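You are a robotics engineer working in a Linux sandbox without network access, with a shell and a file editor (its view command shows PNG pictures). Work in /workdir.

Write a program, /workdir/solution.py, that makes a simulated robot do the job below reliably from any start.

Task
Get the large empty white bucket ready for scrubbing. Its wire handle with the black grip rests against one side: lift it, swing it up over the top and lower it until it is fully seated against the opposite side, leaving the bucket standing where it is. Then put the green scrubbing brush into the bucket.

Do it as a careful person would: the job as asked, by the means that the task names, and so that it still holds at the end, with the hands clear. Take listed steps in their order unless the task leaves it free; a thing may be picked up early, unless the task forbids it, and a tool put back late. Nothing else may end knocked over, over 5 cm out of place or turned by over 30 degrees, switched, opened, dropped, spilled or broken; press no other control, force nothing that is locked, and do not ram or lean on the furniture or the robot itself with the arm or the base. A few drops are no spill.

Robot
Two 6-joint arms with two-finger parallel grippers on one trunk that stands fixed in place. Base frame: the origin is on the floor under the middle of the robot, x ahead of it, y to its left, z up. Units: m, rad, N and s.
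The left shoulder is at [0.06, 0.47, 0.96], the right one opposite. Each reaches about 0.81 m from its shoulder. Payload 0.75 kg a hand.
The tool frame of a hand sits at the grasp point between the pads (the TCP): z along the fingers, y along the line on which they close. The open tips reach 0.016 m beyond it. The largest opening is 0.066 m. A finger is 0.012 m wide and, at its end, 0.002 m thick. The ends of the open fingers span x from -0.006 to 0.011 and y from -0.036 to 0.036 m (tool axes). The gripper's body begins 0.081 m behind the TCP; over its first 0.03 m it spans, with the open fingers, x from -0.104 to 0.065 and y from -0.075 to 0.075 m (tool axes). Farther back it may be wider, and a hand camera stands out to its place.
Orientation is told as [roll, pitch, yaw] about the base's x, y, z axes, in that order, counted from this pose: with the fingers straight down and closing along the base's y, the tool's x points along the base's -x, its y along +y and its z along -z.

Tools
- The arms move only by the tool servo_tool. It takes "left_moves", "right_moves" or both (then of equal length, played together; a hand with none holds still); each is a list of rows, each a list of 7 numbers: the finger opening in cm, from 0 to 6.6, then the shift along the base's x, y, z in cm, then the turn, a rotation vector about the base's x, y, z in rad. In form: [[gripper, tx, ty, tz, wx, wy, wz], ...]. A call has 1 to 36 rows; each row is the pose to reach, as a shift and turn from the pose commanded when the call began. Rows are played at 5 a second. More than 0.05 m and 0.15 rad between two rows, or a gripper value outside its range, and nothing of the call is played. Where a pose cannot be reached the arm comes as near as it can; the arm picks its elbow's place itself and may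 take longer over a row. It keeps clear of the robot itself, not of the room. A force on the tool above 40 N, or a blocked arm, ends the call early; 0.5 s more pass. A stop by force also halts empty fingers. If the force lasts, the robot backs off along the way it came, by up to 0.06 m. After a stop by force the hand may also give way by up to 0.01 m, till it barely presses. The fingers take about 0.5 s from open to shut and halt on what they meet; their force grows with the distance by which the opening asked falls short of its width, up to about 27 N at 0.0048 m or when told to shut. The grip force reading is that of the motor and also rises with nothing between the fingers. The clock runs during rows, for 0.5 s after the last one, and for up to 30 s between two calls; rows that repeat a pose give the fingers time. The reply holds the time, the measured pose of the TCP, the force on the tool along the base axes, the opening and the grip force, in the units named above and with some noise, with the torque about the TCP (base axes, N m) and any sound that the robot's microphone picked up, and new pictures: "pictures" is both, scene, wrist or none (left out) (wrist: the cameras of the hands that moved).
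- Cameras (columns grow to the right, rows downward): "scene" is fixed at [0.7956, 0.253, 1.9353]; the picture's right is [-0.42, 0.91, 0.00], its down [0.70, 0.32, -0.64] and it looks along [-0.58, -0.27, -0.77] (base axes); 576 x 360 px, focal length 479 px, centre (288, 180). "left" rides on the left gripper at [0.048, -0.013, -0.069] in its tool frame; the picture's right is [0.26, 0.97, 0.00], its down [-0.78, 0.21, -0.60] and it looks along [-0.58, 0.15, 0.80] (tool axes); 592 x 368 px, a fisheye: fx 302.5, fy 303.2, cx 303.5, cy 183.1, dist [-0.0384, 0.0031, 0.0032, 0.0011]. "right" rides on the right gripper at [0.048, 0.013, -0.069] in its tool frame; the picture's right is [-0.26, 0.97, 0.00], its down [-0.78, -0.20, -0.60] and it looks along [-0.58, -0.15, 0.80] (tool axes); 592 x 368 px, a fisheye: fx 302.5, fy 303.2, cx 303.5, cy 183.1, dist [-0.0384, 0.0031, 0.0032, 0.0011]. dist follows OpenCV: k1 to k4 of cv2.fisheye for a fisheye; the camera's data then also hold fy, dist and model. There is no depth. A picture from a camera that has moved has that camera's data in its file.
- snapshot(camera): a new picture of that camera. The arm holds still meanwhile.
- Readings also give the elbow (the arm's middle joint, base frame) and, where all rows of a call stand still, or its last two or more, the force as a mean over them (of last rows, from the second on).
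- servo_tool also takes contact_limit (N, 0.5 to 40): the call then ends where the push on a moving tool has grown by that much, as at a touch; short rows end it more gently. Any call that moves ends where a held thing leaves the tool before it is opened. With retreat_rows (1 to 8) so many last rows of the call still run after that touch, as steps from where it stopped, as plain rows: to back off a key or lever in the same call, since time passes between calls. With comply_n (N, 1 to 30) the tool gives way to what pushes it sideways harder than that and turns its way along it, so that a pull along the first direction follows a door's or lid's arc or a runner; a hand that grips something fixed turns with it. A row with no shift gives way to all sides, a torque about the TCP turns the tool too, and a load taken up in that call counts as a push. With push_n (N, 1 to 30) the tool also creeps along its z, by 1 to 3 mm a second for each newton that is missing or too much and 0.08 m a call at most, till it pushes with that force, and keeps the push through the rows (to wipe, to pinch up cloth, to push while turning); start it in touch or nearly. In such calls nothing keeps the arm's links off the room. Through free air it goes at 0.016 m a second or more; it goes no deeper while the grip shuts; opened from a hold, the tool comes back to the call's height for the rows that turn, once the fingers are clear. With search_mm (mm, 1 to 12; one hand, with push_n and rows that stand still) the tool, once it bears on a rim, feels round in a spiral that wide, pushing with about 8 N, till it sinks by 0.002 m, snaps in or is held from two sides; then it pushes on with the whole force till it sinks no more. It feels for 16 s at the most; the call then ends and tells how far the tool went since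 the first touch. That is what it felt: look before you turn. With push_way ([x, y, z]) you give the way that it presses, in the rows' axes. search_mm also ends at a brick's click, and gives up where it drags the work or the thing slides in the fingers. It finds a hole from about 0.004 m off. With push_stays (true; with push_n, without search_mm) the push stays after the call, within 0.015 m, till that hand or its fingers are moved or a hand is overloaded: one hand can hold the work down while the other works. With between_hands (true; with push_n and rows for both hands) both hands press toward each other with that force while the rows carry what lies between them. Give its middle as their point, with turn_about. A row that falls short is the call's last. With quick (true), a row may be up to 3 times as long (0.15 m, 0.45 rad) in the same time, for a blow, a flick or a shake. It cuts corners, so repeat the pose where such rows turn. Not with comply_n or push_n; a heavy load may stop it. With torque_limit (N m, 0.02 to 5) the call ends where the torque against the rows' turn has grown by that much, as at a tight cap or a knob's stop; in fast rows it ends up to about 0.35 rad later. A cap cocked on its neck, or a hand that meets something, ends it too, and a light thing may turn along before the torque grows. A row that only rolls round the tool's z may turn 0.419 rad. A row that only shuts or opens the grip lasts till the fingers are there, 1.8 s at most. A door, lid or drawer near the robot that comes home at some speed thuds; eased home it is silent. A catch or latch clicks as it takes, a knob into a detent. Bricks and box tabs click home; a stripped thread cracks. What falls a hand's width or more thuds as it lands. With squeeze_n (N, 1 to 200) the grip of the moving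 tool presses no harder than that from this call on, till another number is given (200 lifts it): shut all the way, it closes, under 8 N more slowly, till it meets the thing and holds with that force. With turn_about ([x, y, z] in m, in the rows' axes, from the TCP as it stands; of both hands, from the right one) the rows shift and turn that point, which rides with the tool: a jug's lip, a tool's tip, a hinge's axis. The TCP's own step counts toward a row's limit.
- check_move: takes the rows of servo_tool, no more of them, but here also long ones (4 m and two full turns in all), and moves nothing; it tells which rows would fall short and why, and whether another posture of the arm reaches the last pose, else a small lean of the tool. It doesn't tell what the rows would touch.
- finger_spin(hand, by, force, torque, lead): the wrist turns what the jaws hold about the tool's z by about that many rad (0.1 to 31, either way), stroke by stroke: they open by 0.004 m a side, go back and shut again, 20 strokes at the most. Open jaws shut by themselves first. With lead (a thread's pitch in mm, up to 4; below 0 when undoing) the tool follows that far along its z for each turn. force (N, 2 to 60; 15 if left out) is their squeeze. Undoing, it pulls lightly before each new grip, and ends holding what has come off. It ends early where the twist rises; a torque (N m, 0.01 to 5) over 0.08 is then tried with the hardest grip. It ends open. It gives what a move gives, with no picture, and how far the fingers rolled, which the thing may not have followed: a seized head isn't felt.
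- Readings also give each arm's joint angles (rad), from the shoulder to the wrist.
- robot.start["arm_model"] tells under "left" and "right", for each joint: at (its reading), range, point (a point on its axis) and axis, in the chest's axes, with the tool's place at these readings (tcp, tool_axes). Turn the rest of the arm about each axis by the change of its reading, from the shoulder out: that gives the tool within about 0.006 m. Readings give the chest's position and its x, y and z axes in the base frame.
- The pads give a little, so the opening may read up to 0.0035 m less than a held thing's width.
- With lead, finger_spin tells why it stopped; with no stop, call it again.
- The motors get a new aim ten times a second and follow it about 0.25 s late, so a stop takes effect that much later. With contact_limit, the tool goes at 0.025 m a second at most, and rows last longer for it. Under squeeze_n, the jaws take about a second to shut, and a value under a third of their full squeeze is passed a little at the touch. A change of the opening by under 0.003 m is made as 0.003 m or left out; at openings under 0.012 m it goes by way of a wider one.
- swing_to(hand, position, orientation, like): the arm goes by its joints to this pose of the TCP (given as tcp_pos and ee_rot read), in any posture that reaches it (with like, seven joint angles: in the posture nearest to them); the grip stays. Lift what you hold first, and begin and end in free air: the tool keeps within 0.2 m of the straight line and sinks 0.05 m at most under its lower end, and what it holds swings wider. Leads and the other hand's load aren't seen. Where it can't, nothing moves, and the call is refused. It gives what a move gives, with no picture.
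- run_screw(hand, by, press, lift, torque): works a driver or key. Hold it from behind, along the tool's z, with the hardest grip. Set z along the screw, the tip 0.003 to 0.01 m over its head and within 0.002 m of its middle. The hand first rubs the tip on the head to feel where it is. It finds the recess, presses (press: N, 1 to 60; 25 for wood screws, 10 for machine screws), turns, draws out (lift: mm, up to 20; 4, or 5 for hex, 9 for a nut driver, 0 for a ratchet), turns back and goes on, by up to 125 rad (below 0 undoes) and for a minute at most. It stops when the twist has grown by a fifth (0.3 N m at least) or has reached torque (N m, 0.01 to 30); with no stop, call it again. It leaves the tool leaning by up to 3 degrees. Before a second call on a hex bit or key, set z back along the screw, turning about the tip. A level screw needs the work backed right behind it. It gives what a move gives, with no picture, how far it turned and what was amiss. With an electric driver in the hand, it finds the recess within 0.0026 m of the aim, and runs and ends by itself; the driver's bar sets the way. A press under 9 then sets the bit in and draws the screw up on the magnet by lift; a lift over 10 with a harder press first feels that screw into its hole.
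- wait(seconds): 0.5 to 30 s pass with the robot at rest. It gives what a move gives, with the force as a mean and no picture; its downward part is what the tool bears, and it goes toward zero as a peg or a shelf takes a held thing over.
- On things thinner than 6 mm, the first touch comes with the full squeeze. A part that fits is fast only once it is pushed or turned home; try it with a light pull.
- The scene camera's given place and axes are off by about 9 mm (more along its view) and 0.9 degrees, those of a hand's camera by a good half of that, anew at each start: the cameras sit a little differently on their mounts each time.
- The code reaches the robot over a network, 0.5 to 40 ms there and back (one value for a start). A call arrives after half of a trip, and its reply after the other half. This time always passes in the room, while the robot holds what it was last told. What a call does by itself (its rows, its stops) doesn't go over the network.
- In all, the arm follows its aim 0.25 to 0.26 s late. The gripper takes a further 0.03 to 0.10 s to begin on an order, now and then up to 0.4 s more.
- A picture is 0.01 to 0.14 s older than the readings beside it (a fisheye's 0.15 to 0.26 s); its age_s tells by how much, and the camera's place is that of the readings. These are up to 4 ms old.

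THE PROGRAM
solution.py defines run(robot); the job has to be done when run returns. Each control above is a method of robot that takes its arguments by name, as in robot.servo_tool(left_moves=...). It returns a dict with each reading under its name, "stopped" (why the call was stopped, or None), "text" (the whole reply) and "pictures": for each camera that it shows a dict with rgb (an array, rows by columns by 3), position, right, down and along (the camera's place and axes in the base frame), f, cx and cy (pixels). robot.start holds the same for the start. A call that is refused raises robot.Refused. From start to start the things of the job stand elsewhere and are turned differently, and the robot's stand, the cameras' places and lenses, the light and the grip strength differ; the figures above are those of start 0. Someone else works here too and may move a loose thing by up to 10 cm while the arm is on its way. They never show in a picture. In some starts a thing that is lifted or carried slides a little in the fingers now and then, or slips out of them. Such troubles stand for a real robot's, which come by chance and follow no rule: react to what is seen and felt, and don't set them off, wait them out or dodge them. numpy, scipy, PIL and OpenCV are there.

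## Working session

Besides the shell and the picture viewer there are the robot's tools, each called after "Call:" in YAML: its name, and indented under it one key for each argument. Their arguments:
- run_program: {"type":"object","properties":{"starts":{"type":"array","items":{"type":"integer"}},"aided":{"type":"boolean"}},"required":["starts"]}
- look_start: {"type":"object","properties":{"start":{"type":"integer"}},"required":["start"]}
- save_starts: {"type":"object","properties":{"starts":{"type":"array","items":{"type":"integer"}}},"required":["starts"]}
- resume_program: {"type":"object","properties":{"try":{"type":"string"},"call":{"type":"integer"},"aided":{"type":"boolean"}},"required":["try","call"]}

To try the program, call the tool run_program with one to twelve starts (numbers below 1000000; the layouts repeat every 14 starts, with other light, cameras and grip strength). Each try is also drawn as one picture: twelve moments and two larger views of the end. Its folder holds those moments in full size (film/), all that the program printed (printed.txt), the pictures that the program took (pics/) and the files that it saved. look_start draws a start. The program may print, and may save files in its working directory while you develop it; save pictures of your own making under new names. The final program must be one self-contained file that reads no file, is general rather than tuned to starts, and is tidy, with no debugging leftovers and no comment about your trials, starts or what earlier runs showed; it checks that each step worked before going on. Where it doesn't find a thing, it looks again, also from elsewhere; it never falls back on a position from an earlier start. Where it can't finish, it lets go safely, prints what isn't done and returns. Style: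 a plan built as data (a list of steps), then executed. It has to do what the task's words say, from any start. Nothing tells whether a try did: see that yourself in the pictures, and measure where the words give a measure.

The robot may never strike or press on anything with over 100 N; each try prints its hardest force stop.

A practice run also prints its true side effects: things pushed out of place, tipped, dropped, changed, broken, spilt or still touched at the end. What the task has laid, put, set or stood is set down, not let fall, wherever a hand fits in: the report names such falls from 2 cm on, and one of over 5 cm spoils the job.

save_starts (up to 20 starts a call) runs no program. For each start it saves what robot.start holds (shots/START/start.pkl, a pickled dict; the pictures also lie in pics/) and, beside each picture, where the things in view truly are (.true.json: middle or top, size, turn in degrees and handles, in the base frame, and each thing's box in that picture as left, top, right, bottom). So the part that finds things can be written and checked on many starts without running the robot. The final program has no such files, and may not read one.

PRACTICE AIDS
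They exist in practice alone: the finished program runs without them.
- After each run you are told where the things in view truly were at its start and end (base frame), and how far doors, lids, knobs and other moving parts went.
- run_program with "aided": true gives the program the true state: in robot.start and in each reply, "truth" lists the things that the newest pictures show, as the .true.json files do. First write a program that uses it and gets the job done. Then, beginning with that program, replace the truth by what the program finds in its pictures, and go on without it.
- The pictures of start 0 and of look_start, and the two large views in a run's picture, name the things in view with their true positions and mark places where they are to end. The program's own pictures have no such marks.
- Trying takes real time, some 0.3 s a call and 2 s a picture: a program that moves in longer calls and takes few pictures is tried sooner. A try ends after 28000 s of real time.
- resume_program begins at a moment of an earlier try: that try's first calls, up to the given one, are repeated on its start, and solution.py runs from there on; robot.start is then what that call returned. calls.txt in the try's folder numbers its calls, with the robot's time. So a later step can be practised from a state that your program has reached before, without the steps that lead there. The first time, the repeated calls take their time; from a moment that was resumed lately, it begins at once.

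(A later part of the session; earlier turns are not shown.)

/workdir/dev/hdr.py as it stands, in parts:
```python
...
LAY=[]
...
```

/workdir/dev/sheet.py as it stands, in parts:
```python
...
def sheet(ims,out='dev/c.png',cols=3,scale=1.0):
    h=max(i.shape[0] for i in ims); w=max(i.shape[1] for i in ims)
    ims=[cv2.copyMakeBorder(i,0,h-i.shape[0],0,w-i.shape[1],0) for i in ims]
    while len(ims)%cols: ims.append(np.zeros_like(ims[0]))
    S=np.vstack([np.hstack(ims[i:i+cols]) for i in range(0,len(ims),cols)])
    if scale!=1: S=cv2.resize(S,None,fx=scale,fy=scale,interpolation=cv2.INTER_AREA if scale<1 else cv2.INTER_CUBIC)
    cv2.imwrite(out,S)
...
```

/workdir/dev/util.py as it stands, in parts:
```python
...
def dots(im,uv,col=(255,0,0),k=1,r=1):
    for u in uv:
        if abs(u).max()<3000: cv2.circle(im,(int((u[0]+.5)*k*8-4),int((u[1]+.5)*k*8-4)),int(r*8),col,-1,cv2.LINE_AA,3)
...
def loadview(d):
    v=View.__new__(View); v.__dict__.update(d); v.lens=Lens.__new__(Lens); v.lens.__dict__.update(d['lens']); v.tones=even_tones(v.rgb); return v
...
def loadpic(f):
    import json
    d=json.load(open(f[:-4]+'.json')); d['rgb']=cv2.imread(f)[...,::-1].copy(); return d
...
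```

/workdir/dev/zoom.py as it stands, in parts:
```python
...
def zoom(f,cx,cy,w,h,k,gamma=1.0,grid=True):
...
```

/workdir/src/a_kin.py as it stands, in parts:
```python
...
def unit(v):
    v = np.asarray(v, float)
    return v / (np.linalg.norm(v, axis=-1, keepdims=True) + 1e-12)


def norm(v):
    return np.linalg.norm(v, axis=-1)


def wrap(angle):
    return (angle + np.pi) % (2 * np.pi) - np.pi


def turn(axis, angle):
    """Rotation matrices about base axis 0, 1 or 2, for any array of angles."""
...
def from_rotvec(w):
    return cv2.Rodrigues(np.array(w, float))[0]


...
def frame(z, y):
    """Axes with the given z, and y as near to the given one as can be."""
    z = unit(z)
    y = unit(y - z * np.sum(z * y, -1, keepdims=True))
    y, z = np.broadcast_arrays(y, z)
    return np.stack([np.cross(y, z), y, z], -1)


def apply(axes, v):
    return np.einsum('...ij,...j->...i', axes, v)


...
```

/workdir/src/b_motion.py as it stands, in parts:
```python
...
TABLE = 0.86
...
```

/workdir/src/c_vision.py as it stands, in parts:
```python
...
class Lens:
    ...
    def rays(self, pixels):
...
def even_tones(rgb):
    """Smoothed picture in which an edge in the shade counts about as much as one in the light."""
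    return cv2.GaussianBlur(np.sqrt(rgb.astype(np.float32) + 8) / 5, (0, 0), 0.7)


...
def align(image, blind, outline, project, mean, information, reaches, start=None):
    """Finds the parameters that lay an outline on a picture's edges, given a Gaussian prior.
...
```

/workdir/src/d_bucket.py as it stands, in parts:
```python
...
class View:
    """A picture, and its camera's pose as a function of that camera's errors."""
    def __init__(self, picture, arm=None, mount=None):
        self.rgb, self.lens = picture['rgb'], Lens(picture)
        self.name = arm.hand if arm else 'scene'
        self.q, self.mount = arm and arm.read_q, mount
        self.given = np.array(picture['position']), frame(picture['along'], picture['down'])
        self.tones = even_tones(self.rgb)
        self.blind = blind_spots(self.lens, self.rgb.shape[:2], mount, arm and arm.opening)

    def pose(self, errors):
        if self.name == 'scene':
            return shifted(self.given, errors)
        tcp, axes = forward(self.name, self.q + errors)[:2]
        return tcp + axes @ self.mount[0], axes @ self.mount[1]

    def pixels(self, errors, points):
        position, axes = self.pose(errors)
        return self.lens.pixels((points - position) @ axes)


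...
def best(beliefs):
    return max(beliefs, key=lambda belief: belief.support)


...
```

```bash
cd /workdir; cat src/e_swing.py src/g_job.py dev/wrap.py dev/util.py dev/e7.py dev/mk.sh dev/hdr.py dev/brushfit.py
```

```text
# ----------------------------------------------------------------------------
# Swinging the handle: the wire lies on one finger while the hand rolls with it
# ----------------------------------------------------------------------------
PASSING_RIM, WELL_IN, NARROW = 0.1442, 0.134, 0.016


@dataclass
class Swing:
    """Which hand takes which half of the wire; ends holds, for the first and the last pose, the place on the
    wire (rad from the grip) and the fingers' slant toward the hinge."""
    hand: str
    side: int
    flip: int
    ends: np.ndarray

    def shape(self, angle):
        done = np.clip((angle - 0.5) / (np.pi - 1.0), 0, 1)[..., None]
        return np.moveaxis(self.ends[..., 0, :] * (1 - done) + self.ends[..., 1, :] * done, -1, 0)

    def angle_at(self, height, far):
        """Handle angle at which the wire is so high above the hinge where the finger bears it."""
        angle = np.arcsin(height / (WIRE_RADIUS * np.cos(self.ends[int(far), 0])))
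        return np.pi - angle if far else angle

    def pose(self, angle, below=0.0, back=0.0, deeper=0.0):
        """TCP, tool axes (bucket's frame) and finger opening that bear the handle at these angles."""
        angle = np.asarray(angle, float)
        place, slant = self.shape(angle)
        outward, onward = handle_axes(angle)

        def toward(azimuth):
            return np.cos(azimuth)[..., None] * outward + np.sin(azimuth)[..., None] * self.side * Y

        height = WIRE_RADIUS * np.cos(place) * np.sin(angle)
        radius = np.interp(height, [0.028, 0.044], [PASSING_RIM - deeper, WELL_IN]) + 0.005 * abs(np.sin(slant))
        gap = np.interp(abs(angle - np.pi / 2), [0.3, 0.8], [NARROW, OPEN])
        offset = (gap / 2 + WIRE_THICKNESS - below) * np.clip((np.pi / 2 - angle) / 0.2, -1, 1)
        tip = HINGE_HEIGHT * Z + radius[..., None] * toward(place) + offset[..., None] * onward
        axes = frame(-toward(place + slant), -self.side * onward)
        return tip - apply(axes, FINGERTIP + np.multiply.outer(back, Z)), axes, gap


def choose_swing(belief):
    """The way to swing the handle that keeps best inside an arm's limits and nearest to square on the wire."""
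    end = np.array([(place, slant) for place in (0.5, 0.7, 0.9, 1.1) for slant in (-0.3, 0, 0.3, 0.55)])
    ends = np.array([(first, last) for first in end for last in end])
    awkward = (abs(ends - [0.7, 0]) @ [0.6, 0.5]) @ [1, 0.7]
    angles = np.r_[RESTING, np.linspace(RESTING, SEATED, 18), SEATED]
    back = np.r_[0.06, np.zeros(18), 0.04]
    options = []
    for hand, side, flip in itertools.product(OTHER, (-1, 1), (-1, 1)):
        tcp, axes, _ = Swing(hand, side, flip, ends[:, None]).pose(angles, back=back)
        q, room = inverse(hand, *belief.to_world(tcp, axes), flip)
        centres, radii = arm_spheres(hand, q, hand_spheres(hand, OPEN)[:12])
        clear = (np.minimum(room_distance(centres), bucket_distance(centres, belief.centre)) - radii).min((1, 2))
        room = room.min(1)
        fits = (room > 0.03) & (clear > 0.008) & (abs(np.diff(q, axis=1)).max((1, 2)) < 0.7)
        score = 4 * np.minimum(room, 0.25) + 40 * np.minimum(clear, 0.025) - awkward + 0.1 * flip
        options += [(score[i], Swing(hand, side, flip, ends[i])) for i in np.flatnonzero(fits)]
    if not options:
        raise Trouble('neither arm can follow the handle all the way')
    return max(options, key=lambda option: option[0])[1]


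# ----------------------------------------------------------------------------
# The job
# ----------------------------------------------------------------------------
class Job:
    def __init__(self, robot):
        self.robot = robot
        self.arms = {hand: Arm(robot, hand) for hand in OTHER}
        self.mounts = {hand: find_mount(hand, robot.start['pictures'][hand], arm.opening)
                       for hand, arm in self.arms.items()}
        self.belief = Belief()
        self.swing = None
        self.deeper = 0.0
        self.brush = None

    # Seeing ------------------------------------------------------------------

    def picture(self, name):
        reading = self.robot.wait(seconds=0.5)
        for arm in self.arms.values():
            arm.reading = reading
        picture = self.robot.snapshot(camera=name)['pictures'][name]
        if name == 'scene':
            return View(picture)
        arm = self.arms[name]
        if arm.opening > OPEN - 0.002 and self.mounts[name][1] < 0.9:
            self.mounts[name] = max(self.mounts[name], find_mount(name, picture, arm.opening), key=lambda m: m[1])
        view = View(picture, arm, self.mounts[name][0])
        self.belief.note(view)
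        return view

    def believe(self, belief):
        self.belief = belief
        for hand, arm in self.arms.items():
            arm.error = belief.mean[ERRORS[hand]]

    def look_at_bucket(self, hand, angles=(), reaches=(24, 12, 6, 3)):
        """Corrects the belief from a hand's picture, with the handle near one of these angles; False if unseen."""
        view = self.picture(hand)
        self.belief.loosen(np.r_[PLACE, HEADING], [0.001, 0.001, 0.005])
        guesses = [self.belief.supposing(HANDLE, angle, 0.01 if angle in (RESTING, SEATED) else 0.08)
                   for angle in angles]
        found = best(guess.seeing(view, reaches) for guess in guesses or [self.belief])
        if found.quality < 0.42:
            return False
        self.believe(found)
        return True

    # Moving ------------------------------------------------------------------

    def clearance(self, hand):
        """A function that tells how far an arm, at given joint angles, keeps from everything."""
        others = self.arms[OTHER[hand]].spheres()

        def distance(q):
            centres, radii = self.arms[hand].spheres(q)
            return (np.minimum.reduce([room_distance(centres), bucket_distance(centres, self.belief.centre),
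                                       sphere_distance(centres, *others)]) - radii).min(-1)
        return distance

    def travel(self, hand, q):
        self.arms[hand].travel(q, self.clearance(hand))

    def park(self, hand):
        if abs(self.arms[hand].q - self.arms[hand].home).max() > 0.15:
            self.travel(hand, self.arms[hand].home)

    def aim_camera(self, hand, target, azimuth, distance, height):
        """Brings a hand's camera to about this side of a target, and points it there; False if it can't."""
        spread = np.array(list(itertools.product([0, -0.25, 0.25, -0.5, 0.5], [0, -0.06, 0.06, 0.12], [0, -0.06])))
        eyes = target + turn(2, azimuth + spread[:, 0])[..., 0] * (distance + spread[:, 1:2]) + (height + spread[:, 2:]) * Z
        position, axes = self.mounts[hand][0]
        cameras = frame(target - eyes, X + Y)[:, None] @ turn(2, np.arange(0, 2 * np.pi, 0.13)) @ turn(0, -0.15)
        tools = cameras @ axes.T
        q, room = inverse(hand, eyes[:, None] - tools @ position, tools, 1)
        cost = 0.3 * norm(q - self.arms[hand].q) + (abs(spread) @ [1.0, 4, 4])[:, None]
        usable = (room > 0.15) & (self.clearance(hand)(q) > 0.06)
        if usable.any():
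            self.travel(hand, q[usable][cost[usable].argmin()])
        return usable.any()

    def overlook_bucket(self, hand, azimuth):
        return self.aim_camera(hand, np.r_[self.belief.centre, TABLE + HINGE_HEIGHT], azimuth, 0.26, 0.3)

    def wire_pose(self, angle, **changes):
        return self.belief.to_world(*self.swing.pose(angle, deeper=self.deeper, **changes)[:2])

    def sweep(self, start, end, step=0.007):
        angles = np.linspace(start, end, int(abs(end - start) / 0.03) + 2)[1:]
        self.arms[self.swing.hand].trace(*self.wire_pose(angles), step, self.swing.pose(angles)[2])

    # Steps -------------------------------------------------------------------

    def get_ready(self):
        for arm in self.arms.values():
            arm.swing(arm.q)

    def find_bucket(self):
        seen = locate_bucket(self.belief.supposing(HEADING, np.pi, 0.5), self.picture('scene'))
        if seen.quality > 0.5:
            self.believe(seen)
        near = min(OTHER, key=lambda hand: norm(SHOULDER[hand][:2] - self.belief.centre))
        for hand, swerve in ((near, 0.3), (OTHER[near], 0.5), (near, 1.4), (OTHER[near], 1.4)):
            self.park(OTHER[hand])
            if not self.overlook_bucket(hand, np.pi - swerve * np.sign(SHOULDER[hand][1])):
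                continue
            view = self.picture(hand)
            body = locate_bucket(self.belief, view)
            seen, lead = orient_bucket(self.belief, view, body)
            if seen.quality > 0.5:
                self.believe(seen)
                if lead > 12:
                    return
        raise Trouble('the bucket and its handle were not found')

    def reach_under_wire(self):
        self.swing = choose_swing(self.belief)
        hand, arm = self.swing.hand, self.arms[self.swing.hand]
        self.park(OTHER[hand])
        azimuth = self.belief.mean[HEADING] + self.swing.side * self.swing.ends[0, 0]
        if self.overlook_bucket(hand, azimuth) and not self.look_at_bucket(hand, reaches=(40, 20, 8, 3)):
            raise Trouble('the bucket is not where it was')
        q, room = inverse(hand, *self.wire_pose(RESTING, below=-0.01, back=0.07), self.swing.flip)
        self.travel(hand, q)
        for back in (0.03, 0.008, 0.0):
            if not self.look_at_bucket(hand):
                raise Trouble('the bucket is not where it was')
            arm.move(*self.wire_pose(RESTING, below=0.01, back=back), within=0.003 if back else 0.001)

    def lift_handle(self):
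        hand, raised = self.swing.hand, self.swing.angle_at(0.046, far=False)
        self.look_at_bucket(hand, reaches=(8, 3))
        self.arms[hand].move(*self.wire_pose(RESTING, below=0.003), within=0.001)
        self.sweep(RESTING, raised, step=0.004)
        self.look_at_bucket(hand, (RESTING, raised))
        if self.belief.mean[HANDLE] < raised / 2:
            self.deeper += 0.002
            raise Trouble('the handle did not come up')

    def swing_over(self):
        stops = [self.swing.angle_at(0.046, far=False), 1.1, 1.9, self.swing.angle_at(0.046, far=True)]
        for start, end in zip(stops, stops[1:]):
            self.sweep(start, end)
            self.look_at_bucket(self.swing.hand, (RESTING, end, SEATED))
            if self.belief.mean[HANDLE] < 0.2:
                raise Trouble('the handle slipped back')

    def lower_handle(self):
        hand, arm = self.swing.hand, self.arms[self.swing.hand]
        stops = [self.swing.angle_at(height, far=True) for height in (0.046, 0.029)] + [SEATED]
        self.deeper = 0.0
        for start, end in zip(stops, stops[1:]):
            self.sweep(start, end, step=0.004)
            self.look_at_bucket(hand, (end, SEATED))
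            arm.move(*self.wire_pose(end), within=0.001)
        arm.move(*self.wire_pose(SEATED, below=0.01))
        arm.move(*self.wire_pose(SEATED, below=0.01, back=0.04))

LOG=[]; LAST={}
class Spy:
    def __init__(s,robot): s._r=robot; s.start=robot.start; s.Refused=robot.Refused; LAST['r']=robot.start
    def __getattr__(s,k):
        def f(**kw):
            r=getattr(s._r,k)(**kw); LAST['r']=r
            if r.get('stopped') or 'out of reach' in r['text']: print('   !!',k,r['stopped'],[l for l in r['text'].split('\n') if 'reach' in l][:2])
            return r
        return f
def tr():
    r=LAST['r']
    if 'truth' not in r: return ''
    hd,bk=truth(r,'bucket handle'),truth(r,'bucket')
    return (' | psi %.2f'%np.radians(90-hd['now']) if hd else '')+(' %s %.0f t%d'%(bk['centre'][:2],(bk['yaw']-90)%360,bk['tilt']) if bk else '')
_pic=Job.picture
def picture(s,name):
    v=_pic(s,name); LAST['v']=v; LOG.append((dumpview(v),copy.deepcopy(vars(s.belief)),LAST['r'].get('truth'),LAST.get('step'))); return v
Job.picture=picture
_seeing=Belief.seeing
def report(s,tag):
    v=LAST['v']; B=s.belief; cv2.imwrite('fit%02d.jpg'%(len(LOG)-1),overlay(v,B,'        '+tag)); tips=''
    if v.name!='scene':
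        A=s.arms[v.name]; p,R=A.pose; T=np.array([p+R@[xx,y*A.opening/2,.016] for y in (1,-1) for xx in(-.001,.004,.0088)])-[*B.centre,TABLE]; T=T[np.argsort(T[:,2])][:3]
        tips='tip r %.1f z %.1f'%(norm(T[:,:2]).min()*1000,T[1,2]*1000)
    print('%2d %-7s q %.2f'%(len(LOG)-1,tag,B.quality),v.name[0],(B.mean[ERRORS[v.name]]*1000).round(),tips,'psi %.2f'%B.mean[HANDLE],B.centre,'%.0f'%(np.degrees(B.mean[HEADING])%360),tr())
_look=Job.look_at_bucket
def look(s,*a,**k):
    ok=_look(s,*a,**k); report(s,'look' if ok else 'UNSEEN'); return ok
Job.look_at_bucket=look
_or=orient_bucket
def orient_bucket(*a):
    b,lead=_or(*a); print('   orient q %.2f lead %.0f'%(b.quality,lead)); return b,lead
def savelog(): pickle.dump(LOG,open('log.pkl','wb'))

import pickle
np.set_printoptions(suppress=True,linewidth=200,precision=3)
def truth(r,name):
    t=r['truth']; t=t['things'] if isinstance(t,dict) else t
    t=[x for x in t if x['name']==name]
    return t[0] if t else None
def dots(im,uv,col=(255,0,0),k=1,r=1):
    for u in uv:
        if abs(u).max()<3000: cv2.circle(im,(int((u[0]+.5)*k*8-4),int((u[1]+.5)*k*8-4)),int(r*8),col,-1,cv2.LINE_AA,3)
def dumpview(v): return vars(v)|{'lens':vars(v.lens),'tones':0}
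def loadview(d):
    v=View.__new__(View); v.__dict__.update(d); v.lens=Lens.__new__(Lens); v.lens.__dict__.update(d['lens']); v.tones=even_tones(v.rgb); return v
def look_q(A,eye,target,cl,mount):
    a=unit(target-eye); best=None
    F=frame(a,np.array([.45,.89,.3]))@turn(2,np.arange(0,6.28,.1))@turn(0,-.25); R=F@mount[1].T; p=eye-R@mount[0]
    for flip in (1,-1):
        q,room=inverse(A.hand,p,R,flip); ok=(room>.1)&(cl(q)>.02)
        for x in q[ok]:
            c=abs(x-A.q).sum()+2*(flip<0)
            if best is None or c<best[0]: best=c,x
def loadpic(f):
    import json
    d=json.load(open(f[:-4]+'.json')); d['rgb']=cv2.imread(f)[...,::-1].copy(); return d
def overlay(v,B,tag='',gamma=.7):
    x=B.mean[np.r_[ERRORS[v.name],18:22]]; eye=(v.pose(x[:6])[0]-[x[6],x[7],TABLE])@turn(2,x[8]); o=bucket_outline(eye,x[9])
    im=(255*(v.rgb[...,::-1]/255)**gamma).astype(np.uint8).copy(); dots(im,v.pixels(x[:6],posed(o[0][o[3]>0],x[9])@turn(2,x[8]).T+[x[6],x[7],TABLE]),(0,0,255),1,.6); cv2.putText(im,tag,(5,20),0,.6,(0,200,0),2); return im
def run(robot):
    J=Job(Spy(robot))
    try:
        for f in (J.get_ready,J.find_bucket,J.reach_under_wire,J.lift_handle,J.swing_over,J.lower_handle):
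            LAST['step']=f.__name__; f()
            if f==J.find_bucket: report(J,'found')
            if f==J.reach_under_wire: print(J.swing.hand,J.swing.side,J.swing.flip,J.swing.ends.ravel(),[m[1] for m in J.mounts.values()])
        J.look_at_bucket(J.swing.hand,(SEATED,2.9))
    except Trouble as e: print('TROUBLE',e)
    savelog()
#!/bin/bash
cd /workdir; cat src/[a-y]_*.py dev/util.py dev/wrap.py "$@" > solution.py; python3 -m py_compile solution.py
import glob,sys,json,time; sys.path.insert(0,'dev'); from sheet import sheet; from zoom import zoom
for f in sorted(glob.glob('src/[a-y]_*.py'))+['dev/util.py']: exec(open(f).read())
LAY=[]
for s in range(14):
    T={t['name']:t for t in json.load(open(f'shots/{s}/pics/000_scene.true.json'))['things']}
    LAY.append((np.array(T['bucket']['centre'][:2]),np.radians(T['bucket']['yaw']-90),np.array(T['scrubbing brush']['centre'][:2]),np.radians(T['scrubbing brush']['yaw'])))
import glob,sys; sys.path.insert(0,'dev'); from sheet import sheet; from zoom import zoom
for f in sorted(glob.glob('src/[a-d]_*.py'))+['dev/util.py']: exec(open(f).read())
log=pickle.load(open('runs/016_start4/log.pkl','rb'))
P0=dict(x0=-.080,w0=.018,xa=-.073,wa=.026,x1=.040,w1=.0315,xb=.052,wb=.029,x2=.081,w2=.005,z0=.022,z1=.036,xr=-.064,xf=.052,zt=.075,rc=.016,a=.0135,b=.0088,lr=0.,lf=0.)
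N=list(P0); p0=np.array([P0[k] for k in N])
def pieces(p):
    d=dict(zip(N,p)); g=type('o',(),d)
    o=[(g.x0,g.w0),(g.xa,g.wa),(g.x1,g.w1),(g.xb,g.wb),(g.x2,g.w2)]
    base=np.array([[x,s*w,z] for x,w in o for s in(-1,1) for z in(g.z0,g.z1)])
    t=np.linspace(0,2*np.pi,12,endpoint=False)[:,None]
    def sec(x,z,a): n=np.array([np.sin(a),0,np.cos(a)]); return np.array([x,0,z])+g.a*np.sin(t)*Y+g.b*np.cos(t)*n
    S=[sec(g.xr+g.lr,g.z1,-np.pi/2)]+[sec(g.xr+g.rc+g.rc*np.sin(a),g.zt-g.rc+g.rc*np.cos(a),a) for a in np.radians([-90,-60,-30,0])]+[sec(g.xf-g.rc+g.rc*np.sin(a),g.zt-g.rc+g.rc*np.cos(a),a) for a in np.radians([0,30,60,90])]+[sec(g.xf+g.lf,g.z1,np.pi/2)]
    return [base]+[np.vstack(S[i:j]) for i,j in((0,2),(1,5),(4,6),(5,9),(8,10))]
def outline(PC,eye):
    F=frame(np.array([0,0,.05])-eye,np.array([.3,.9,.1]))
    def flat(p): p=(p-eye)@F; return p[:,:2]/np.maximum(p[:,2:],1e-3)
    H=[cv2.convexHull(flat(p).astype(np.float32),returnPoints=False)[:,0] for p in PC]; out=[];o=0
    for k,(p,h) in enumerate(zip(PC,H)):
        for i,j in zip(h,np.roll(h,-1)):
            L=norm(p[j]-p[i]); n=int(L/.004)+1
            for t in (np.arange(n)+.5)/n: out.append((o+i,o+j,t,L/n/.004,k))
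        o+=len(p)
    out=np.array(out); A=np.vstack(PC); i,j=out[:,0].astype(int),out[:,1].astype(int); pts=A[i]+(A[j]-A[i])*out[:,2:3]; u=flat(pts); keep=np.ones(len(u),bool)
    for k,(p,h) in enumerate(zip(PC,H)):
        a=flat(p[h]); e=unit(np.roll(a,-1,0)-a); d=u[:,None]-a
        keep&=~(((e[:,0]*d[...,1]-e[:,1]*d[...,0])>-.001).all(1)&(out[:,4]!=k))
    return i[keep],j[keep],out[keep,2:3],out[keep,3]
def green(rgb):
    f=cv2.GaussianBlur(rgb.astype(np.float32),(0,0),.7); return np.clip((f[...,1]-np.maximum(f[...,0],f[...,2]))/(f[...,1]+15)/.16,0,1)
V=[loadview(d) for _,_,d,_ in log]; G=[green(v.rgb)[...,None].repeat(3,2) for v in V]
Rb=turn(2,np.radians(71)); tb=np.array([.391,.277,.86]); n=len(p0)
x=np.r_[p0,np.zeros(6+6*len(V))]; sig=np.r_[[.006]*n,JOINT_ERROR,np.tile(JOINT_ERROR*.3,len(V))]; m=x.copy()
def proj(x,k,o):
    A=np.vstack(pieces(x[:n])); i,j,t,w=o; return V[k].pixels(x[n:n+6]+x[n+6+6*k:n+12+6*k],(A[i]+(A[j]-A[i])*t)@Rb.T+tb)
for it,reach in enumerate([25,25,20,15,10,8,6,4,4,3,3,3]):
    J=[];r=[];W=[]
    for k,v in enumerate(V):
        eye=(v.pose(x[n:n+6]+x[n+6+6*k:n+12+6*k])[0]-tb)@Rb; o=outline(pieces(x[:n]),eye); uv=proj(x,k,o); nr=unit(proj(x,k,(o[0],o[1],o[2]+1e-3,0))-uv)[:,::-1]*[1,-1]
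        s,q=edges_across(G[k],uv,nr,reach,-np.ones(len(uv))); s,q=s[:,0],q[:,0]*(sample(v.blind,uv)<.5)
        Jk=np.zeros((len(uv),len(x)))
        for i in np.r_[(0 if it>2 else n):n+6,n+6+6*k:n+12+6*k]:
            d=x.copy(); d[i]+=1e-5; Jk[:,i]=((proj(d,k,o)-uv)*nr).sum(1)*1e5
        J.append(Jk); r.append(s); W.append((q>.5)*o[3]/(1+(s/(reach/3))**2))
    J,r,W=map(np.concatenate,(J,r,W)); x+=np.linalg.solve((J.T*W)@J+np.diag(sig**-2),J.T@(W*r)+(m-x)/sig**2); print(it,np.sqrt((W*r*r).sum()/W.sum()),W.sum())
print({k:round(float(v),4) for k,v in zip(N,x)}); print(x[n:].reshape(-1,6)*1000)
ims=[]
for k,v in enumerate(V):
    eye=(v.pose(x[n:n+6]+x[n+6+6*k:n+12+6*k])[0]-tb)@Rb; uv=proj(x,k,outline(pieces(x[:n]),eye)); im=cv2.resize(v.rgb[...,::-1],None,fx=2,fy=2); dots(im,uv,(0,0,255),2); ims.append(zoom(im,*uv.mean(0)*2,560,400,1,.7,False))
sheet(ims,cols=4,scale=.85)
```

```bash
cd /workdir; cat dev/sheet.py dev/zoom.py; ls runs/018_start0 runs/018_start0/film; cat shots/0/pics/000_scene.true.json | python3 -m json.tool | head -120 | tr -d '\n' | sed 's/  */ /g'; python3 dev/sheet.py 2 1.4 shots/0/pics/000_scene.png shots/3/pics/000_scene.png shots/9/pics/000_scene.png shots/13/pics/000_scene.png
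```

```text
import cv2,sys,numpy as np,glob,os
def sheet(ims,out='dev/c.png',cols=3,scale=1.0):
    h=max(i.shape[0] for i in ims); w=max(i.shape[1] for i in ims)
    ims=[cv2.copyMakeBorder(i,0,h-i.shape[0],0,w-i.shape[1],0) for i in ims]
    while len(ims)%cols: ims.append(np.zeros_like(ims[0]))
    S=np.vstack([np.hstack(ims[i:i+cols]) for i in range(0,len(ims),cols)])
    if scale!=1: S=cv2.resize(S,None,fx=scale,fy=scale,interpolation=cv2.INTER_AREA if scale<1 else cv2.INTER_CUBIC)
    cv2.imwrite(out,S)
if __name__=='__main__':
    cols=int(sys.argv[1]); sc=float(sys.argv[2]); ims=[]
    for f in sys.argv[3:]:
        im=cv2.imread(f); cv2.putText(im,os.path.basename(f)[:-4],(5,20),0,0.6,(0,0,255),2); ims.append(im)
    sheet(ims,cols=cols,scale=sc)
import cv2,sys,numpy as np,os
sys.path.insert(0,'dev'); from sheet import sheet
def zoom(f,cx,cy,w,h,k,gamma=1.0,grid=True):
    im=cv2.imread(f) if isinstance(f,str) else f
    M=np.array([[k,0,w/2-k*cx],[0,k,h/2-k*cy]],float)
    c=cv2.warpAffine(im,M,(w,h),flags=cv2.INTER_CUBIC)
    c=(255*(c/255.)**gamma).astype(np.uint8)
    if grid:
        for x in range(0,600,20):
            X=int(k*(x-cx)+w/2)
            if 0<X<w: cv2.line(c,(X,0),(X,6),(0,255,255)); cv2.putText(c,str(x),(X-10,18),0,0.35,(0,255,255))
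        for y in range(0,380,20):
            Y=int(k*(y-cy)+h/2)
            if 0<Y<h: cv2.line(c,(0,Y),(6,Y),(0,255,255)); cv2.putText(c,str(y),(8,Y+4),0,0.35,(0,255,255))
    return c
runs/018_start0:
calls.txt
film
film.png
fit01.jpg
fit02.jpg
fit03.jpg
fit04.jpg
fit05.jpg
fit06.jpg
fit07.jpg
fit08.jpg
fit09.jpg
log.pkl
pics
printed.txt
solution.py

runs/018_start0/film:
00_0s.png
01_3s.png
02_10s.png
03_10s.png
04_17s.png
05_22s.png
06_27s.png
07_33s.png
08_39s.png
09_39s.png
10_45s.png
11_46s.png
{ "time_s": 0.0, "things": [ { "name": "bucket handle", "centre": [ 0.325, -0.165, 1.098 ], "handles": [ [ 0.312, -0.164, 1.097 ] ], "moves": "turns", "axis": [ -0.04, -1.0, 0.0 ], "pivot": [ 0.458, -0.17, 1.105 ], "now": 93.0, "shut_open": [ 93.0, -93.0 ], "box": [ 199, 202, 250, 295 ] }, { "name": "scrubbing brush", "centre": [ 0.365, 0.089, 0.902 ], "size": [ 0.163, 0.063, 0.084 ], "yaw": -65.0, "tilt": 0, "foot_top_z": [ 0.86, 0.944 ], "handles": [ [ 0.361, 0.098, 0.935 ] ], "box": [ 275, 306, 346, 336 ] }, { "name": "bucket", "centre": [ 0.458, -0.17, 0.992 ], "size": [ 0.28, 0.276, 0.265 ], "yaw": -92.0, "tilt": 0, "foot_top_z": [ 0.86, 1.125 ], "box": [ 100, 201, 246, 359 ] }, { "name": "wooden spoon", "centre": [ 0.481, 0.48, 0.868 ], "size": [ 0.299, 0.048, 0.016 ], "yaw": 88.0, "tilt": 0, "foot_top_z": [ 0.86, 0.876 ], "handles": [ [ 0.478, 0.421, 0.866
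```

View /workdir/dev/c.png

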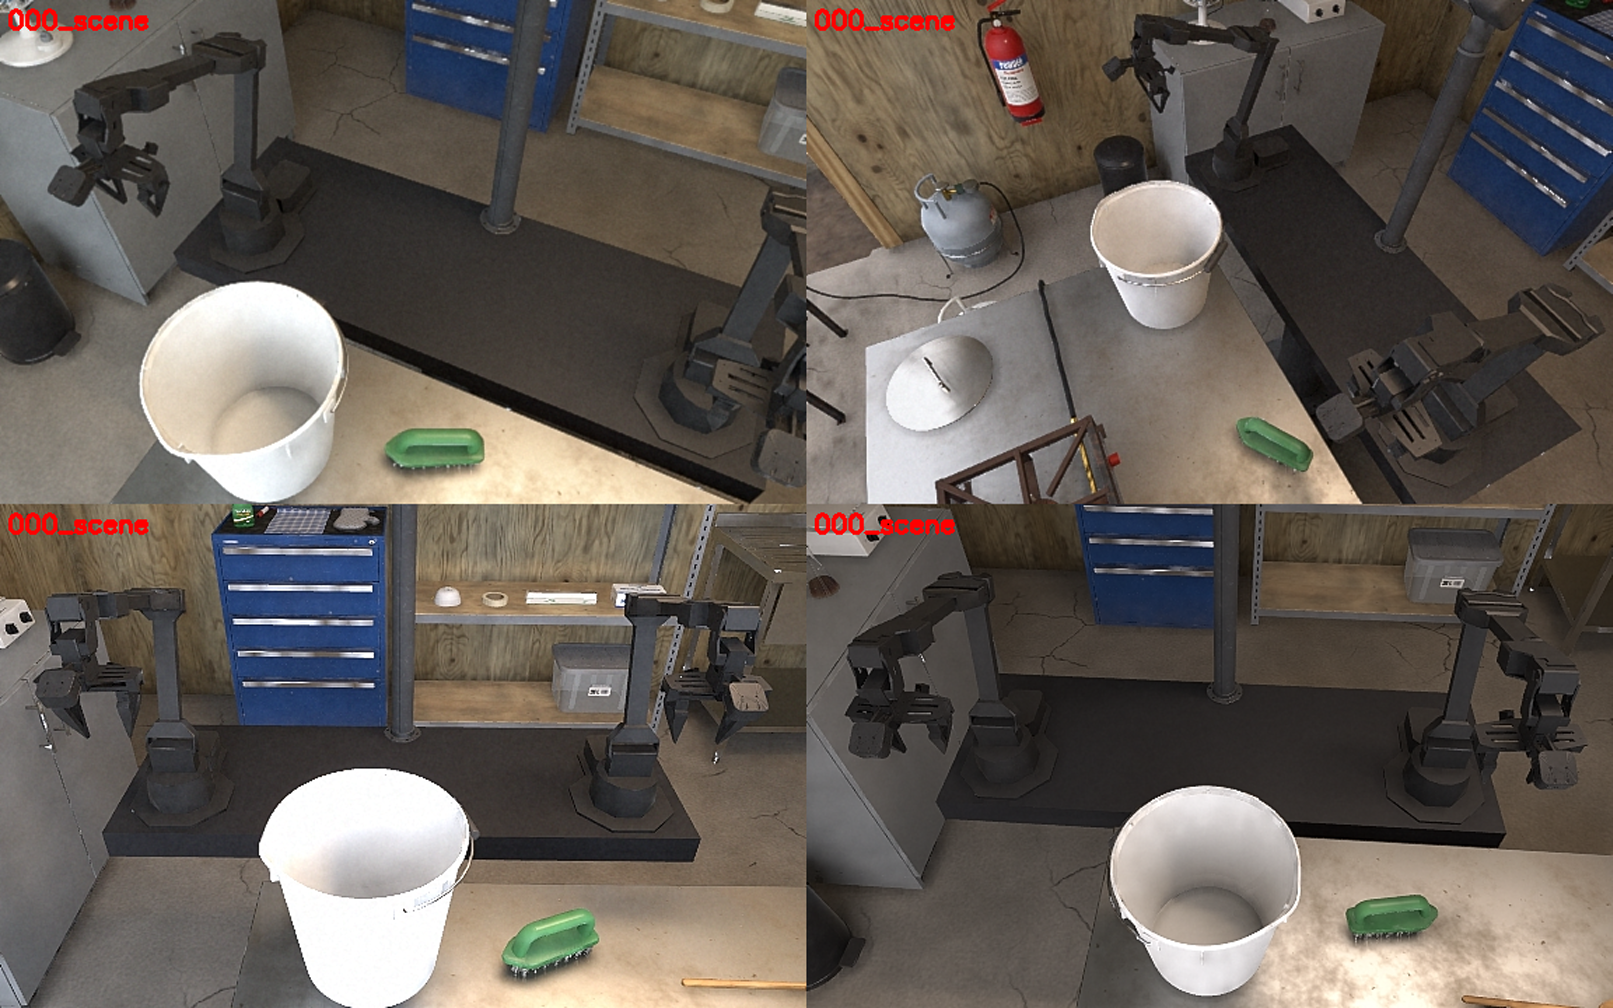

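```bash
cd /workdir; cat > src/f_brush.py <<'EOF'


# ----------------------------------------------------------------------------
# The brush, in its own frame: origin in the middle of its bar, x toward its
# nose, z away from its bristles. A pose is a pair of a position and axes.
# ----------------------------------------------------------------------------
BAR_HEIGHT, BAR_WIDTH, BAR_THICKNESS = 0.075, 0.0274, 0.0178
BRUSH_MIDDLE = np.array([0.0086, 0.0, -0.033])
BRUSH_BACK = np.array([(x, side * half_width, z) for side in (-1, 1) for z in (-0.0503, -0.0423) for x, half_width in
                       ((-0.0734, 0.0167), (-0.0649, 0.024), (0.0486, 0.0316), (0.0646, 0.0273), (0.0906, 0.006))])
BRISTLES = (BRUSH_BACK[BRUSH_BACK[:, 2] < -0.05] - BRUSH_MIDDLE) * [0.92, 0.85, 0] + [0.0086, 0, -BAR_HEIGHT]
RESTING_WAYS = ((0.0, BAR_HEIGHT, 0.04), (1.75, 0.02, 0.25), (-1.75, 0.02, 0.25))  # roll, bar's height, roll's spread


def arch_pieces():
    """The arched handle as convex sets of points: for each end a post and a bend, and the bar between them."""
    around = np.linspace(0, 2 * np.pi, 12, endpoint=False)[:, None]
    section = np.sin(around) * Y * BAR_WIDTH / 2 + np.cos(around) * Z * BAR_THICKNESS / 2
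    pieces, bar = [], []
    for end, foot in ((-1, -0.0554), (1, 0.0646)):
        bend = [(section + 0.018 * Z) @ turn(1, end * a).T + [end * 0.0415, 0, -0.018] for a in np.radians([0, 30, 60, 90])]
        pieces += [np.vstack(bend), np.vstack([bend[-1], section @ turn(1, np.pi / 2).T + [foot, 0, -0.0423]])]
        bar += bend[:2]
    return pieces + [np.vstack(bar)]


GREEN_PIECES = [BRUSH_BACK] + arch_pieces()
BRUSH_CORNERS = np.vstack([BRISTLES, BRUSH_BACK] + [piece[::3] for piece in GREEN_PIECES[1:]])
BRUSH_SPHERES = np.array([[x, 0, -0.05, 0.034] for x in (-0.047, -0.012, 0.023, 0.058)]
                         + [[x, 0, -0.006, 0.018] for x in (-0.05, -0.017, 0.017, 0.05)])


def chained(outer, inner):
    return outer[0] + apply(outer[1], inner[0]), outer[1] @ inner[1]


def inverted(pose):
    back = np.swapaxes(pose[1], -1, -2)
    return -apply(back, pose[0]), back


def brush_spheres(pose):
    return np.c_[pose[0] + BRUSH_SPHERES[:, :3] @ pose[1].T, BRUSH_SPHERES[:, 3]]


def greenness(rgb):
    red, green, blue = np.moveaxis(cv2.GaussianBlur(rgb.astype(np.float32), (0, 0), 0.7), -1, 0)
    return np.clip((green - np.maximum(red, blue)) / (green + 15) / 0.16, 0, 1)


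def brush_outline(eye):
    """Outline of the green parts for align: each piece's silhouette, less what lies within another's."""
    facing = frame(BRUSH_MIDDLE - eye, np.array([0.3, 0.9, 0.1]))

    def flat(p):
        p = (p - eye) @ facing
        return p[:, :2] / np.maximum(p[:, 2:], 1e-3)

    hulls = [p[cv2.convexHull(flat(p).astype(np.float32), returnPoints=False)[:, 0]] for p in GREEN_PIECES]
    points, steps = [], []
    for hull in hulls:
        sides = np.roll(hull, -1, 0) - hull
        count = (norm(sides) / 0.004).astype(int) + 1
        steps.append(np.repeat(sides / count[:, None], count, 0))
        points.append(hull[0] + np.cumsum(steps[-1], 0) - steps[-1] / 2)
    owner = np.repeat(np.arange(len(hulls)), [len(p) for p in points])
    points, free = np.vstack(points), np.ones(len(owner), bool)
    for index, corners in enumerate(map(flat, hulls)):
        side, to = unit(np.roll(corners, -1, 0) - corners), flat(points)[:, None] - corners
        free &= (side[:, 0] * to[..., 1] - side[:, 1] * to[..., 0] < -0.001).any(1) | (owner == index)
    return points, np.vstack(steps), -np.ones(len(points)), 1.0 * free


@dataclass
class Sighting:
    pose: tuple
    quality: float
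    support: float


def fit_brush(view, camera, pose, spread, reaches):
    """Lays the brush on a picture's green, from a pose that is known to a spread (6: shifts, turns in its own axes)."""
    def outline(x):
        position, axes = chained(pose, (x[:3], from_rotvec(x[3:])))
        return brush_outline((camera[0] - position) @ axes)

    def project(x, points):
        position, axes = chained(pose, (x[:3], from_rotvec(x[3:])))
        return view.lens.pixels((points @ axes.T + position - camera[0]) @ camera[1])

    fit = align(0.15 * view.green[..., None], view.blind, outline, project, np.zeros(6),
                np.diag(np.array(spread, float) ** -2), reaches)
    return Sighting(chained(pose, (fit.x[:3], from_rotvec(fit.x[3:]))), fit.quality, fit.support)


def locate_brush(view, camera):
    """Searches a picture for the brush on the bench, standing or on its side; None if it isn't there."""
    count, _, boxes, middles = cv2.connectedComponentsWithStats(((view.green > 0.5) & (view.blind < 0.5)).astype(np.uint8))
    found = []
    for box, middle in zip(boxes[1:], middles[1:]):
        ray = camera[1] @ view.lens.rays(middle)
        distance = (TABLE + 0.04 - camera[0][2]) / min(ray[2], -0.05)
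        place, scale = camera[0] + distance * ray, view.lens.focal[0] / distance
        if not (0.0015 < box[4] / scale ** 2 < 0.02 and 0.0 < place[0] < 0.8 and abs(place[1]) < 0.8):
            continue
        for (roll, height, loose), yaw in itertools.product(RESTING_WAYS, np.arange(12) * np.pi / 6):
            axes = turn(2, yaw) @ turn(0, roll)
            position = np.r_[(place - axes @ BRUSH_MIDDLE)[:2], TABLE + height]
            spread = [0.015, *(0.015 - 0.005 * abs(axes[2, 1:])), loose, *(0.04 + 0.2 * abs(axes[2, 1:]))]
            found.append(fit_brush(view, camera, (position, axes), spread, (int(0.025 * scale) + 2, 6, 3)))
    found = [sighting for sighting in found if sighting.quality > 0.45]
    return best(found) if found else None
EOF
python3 - <<'EOF'
import re
s=open('/workdir/src/d_bucket.py').read()
s=s.replace("        self.tones = even_tones(self.rgb)\n","        self.tones, self.green = even_tones(self.rgb), greenness(self.rgb)\n")
open('/workdir/src/d_bucket.py','w').write(s)
s=open('/workdir/dev/util.py').read()
s=s.replace("'tones':0}","'tones':0,'green':0}").replace("v.tones=even_tones(v.rgb); return v","v.tones=even_tones(v.rgb); v.green=greenness(v.rgb); return v")
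s+='''def boverlay(v,cam,pose,tag='',gamma=.7):
    im=(255*(v.rgb[...,::-1]/255)**gamma).astype(np.uint8).copy()
    if pose is not None:
        o=brush_outline((cam[0]-pose[0])@pose[1]); dots(im,v.lens.pixels((o[0][o[3]>0]@pose[1].T+pose[0]-cam[0])@cam[1]),(0,0,255),1,.6)
    cv2.putText(im,tag,(5,20),0,.6,(0,200,255),2); return im
def rpy(R): return np.degrees(Rotation.from_matrix(R).as_euler('xyz')).round()
'''
open('/workdir/dev/util.py','w').write(s)
EOF
cat > dev/t.py <<'EOF'
exec(open('dev/hdr.py').read())
for s in range(42):
    v=View(loadpic(f'shots/{s}/pics/000_scene.png')); t=time.time(); cam=v.pose(np.zeros(6)); S=locate_brush(v,cam); L=LAY[s%14]
    if S is None: print(s,'none'); continue
    c=S.pose[0]+S.pose[1]@BRUSH_MIDDLE
    print(s,'q %.2f sup %.0f'%(S.quality,S.support),((c-[*L[2],.902])*1000).round(),rpy(S.pose[1])[:2],round(np.degrees(wrap(np.radians(rpy(S.pose[1])[2])-L[3]))),'%.1fs'%(time.time()-t))
log=pickle.load(open('runs/016_start4/log.pkl','rb')); ims=[]
for _,_,d,_ in log:
    v=loadview(d); cam=v.pose(np.zeros(6)); t=time.time(); S=locate_brush(v,cam)
    if S: print('q %.2f sup %.0f'%(S.quality,S.support),((S.pose[0]+S.pose[1]@BRUSH_MIDDLE-[*LAY[4][2],.902])*1000).round(),rpy(S.pose[1]),'%.1fs'%(time.time()-t))
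    ims.append(boverlay(v,cam,S and S.pose))
sheet(ims,cols=3,scale=.9)
EOF
python3 dev/t.py
```

```text
0 q 0.63 sup 12 [ -7.  15. -10.] [ 1. -0.] 0 1.0s
1 q 0.66 sup 11 [-10. -13.  -6.] [ 0. -0.] 0 0.9s
2 q 0.63 sup 10 [ 1. -7. -8.] [-1.  0.] 0 1.0s
3 q 0.54 sup 8 [-25.   8.  -4.] [117.  -1.] -1 1.0s
4 q 0.56 sup 9 [ 13. -15.  -2.] [-0.  0.] 1 0.9s
5 q 0.63 sup 10 [23. 10. -5.] [-1. -1.] 0 0.9s
6 none
7 q 0.58 sup 8 [18. 13.  0.] [ 1. -1.] 1 0.9s
8 q 0.65 sup 10 [-11. -17.   2.] [-1. -1.] -1 0.9s
9 q 0.64 sup 13 [-15.  -4.   4.] [ 1. -1.] 1 0.9s
10 q 0.63 sup 13 [-19.  -8.  -3.] [-0.  0.] 0 0.9s
11 q 0.53 sup 6 [-21.  -2. -16.] [-1. -2.] -1 0.9s
12 q 0.65 sup 12 [-14.   3. -12.] [1. 0.] 1 0.9s
13 q 0.65 sup 11 [  7.  11. -10.] [0. 2.] 2 0.9s
14 q 0.60 sup 11 [ 4.  9. 14.] [ 2. -0.] 0 0.9s
15 q 0.61 sup 10 [-31.  10.   2.] [-1. -0.] -1 0.8s
16 q 0.65 sup 14 [ 2. -5. -2.] [-1.  1.] 1 0.8s
17 q 0.65 sup 7 [-7. 14. -3.] [ 0. -1.] -1 0.9s
18 q 0.60 sup 10 [-22.  -1.   0.] [ 0. -0.] -2 1.0s
19 q 0.50 sup 5 [  2. -20.  -5.] [0. 3.] -4 0.8s
20 q 0.50 sup 5 [ -4.  11. -10.] [-0.  1.] -1 0.9s
21 q 0.59 sup 10 [ 1. 11.  0.] [0. 2.] -2 0.8s
22 q 0.69 sup 10 [-15.  12.  -2.] [-0. -0.] -2 0.9s
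23 q 0.62 sup 10 [ 3. -3. 12.] [ 2. -1.] 0 0.9s
24 q 0.68 sup 10 [ 2.  7. -1.] [ 0. -0.] -1 0.9s
25 q 0.64 sup 11 [-6.  5. -9.] [-0. -1.] 0 0.9s
26 q 0.66 sup 11 [15. -8. -1.] [-1. -0.] 0 0.9s
27 q 0.64 sup 13 [ 4. -3.  3.] [-1.  0.] 1 0.9s
28 q 0.63 sup 10 [ 3. -8.  1.] [ 2. -0.] 2 0.9s
29 q 0.64 sup 10 [  0. -10. -12.] [-0. -1.] 0 0.9s
30 q 0.65 sup 10 [-10.  -3.  -0.] [-0.  1.] 1 1.0s
31 q 0.54 sup 8 [1. 8. 9.] [1. 1.] -1 0.9s
32 q 0.61 sup 9 [-18.  -9.  -1.] [-1.  1.] 1 0.9s
33 q 0.66 sup 11 [-18.   3.  -2.] [0. 0.] -1 1.0s
34 q 0.53 sup 6 [-2.  4. -0.] [ 0. -0.] -1 0.8s
35 q 0.61 sup 6 [-2. -2. -3.] [ 0. -2.] 4 0.9s
36 q 0.63 sup 9 [  0.   9. -14.] [ 0. -1.] 1 1.0s
37 none
38 none
39 q 0.67 sup 10 [ 7. 10.  2.] [-0.  0.] -2 0.9s
40 q 0.61 sup 8 [-0.  2. -5.] [ 0. -1.] 0 0.9s
41 q 0.56 sup 7 [ 10. -25.  -9.] [-2.  0.] 0 0.9s
q 0.59 sup 31 [ -6. -14.  -5.] [ 0.  5. 71.] 1.5s
q 0.54 sup 23 [  7. -11.  10.] [-3.  3. 72.] 1.4s
q 0.54 sup 34 [21.  1. 14.] [-2.  2. 75.] 1.3s
q 0.57 sup 28 [ -8.  10. -19.] [ 2.  2. 74.] 1.3s
q 0.52 sup 18 [ -8.  23. -21.] [ 3.  0. 75.] 1.4s
q 0.51 sup 15 [-14.   5. -20.] [ 3.  0. 73.] 1.3s
```

```bash
cd /workdir; cp dev/c.png dev/c1.png; cat > dev/t.py <<'EOF'
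exec(open('dev/hdr.py').read())
ims=[]
for s in (3,6,37,38,19,20,11,34):
    v=View(loadpic(f'shots/{s}/pics/000_scene.png')); cam=v.pose(np.zeros(6)); L=LAY[s%14]
    u=v.lens.pixels((np.r_[L[2],.9]-cam[0])@cam[1])
    ims+=[zoom(v.rgb[...,::-1].copy(),*u,380,260,3.5,1,False),zoom((v.green[...,None].repeat(3,2)*255).astype(np.uint8),*u,380,260,3.5,1,False)]
sheet(ims,cols=4)
EOF
python3 dev/t.py
```

```text
(no output)
```

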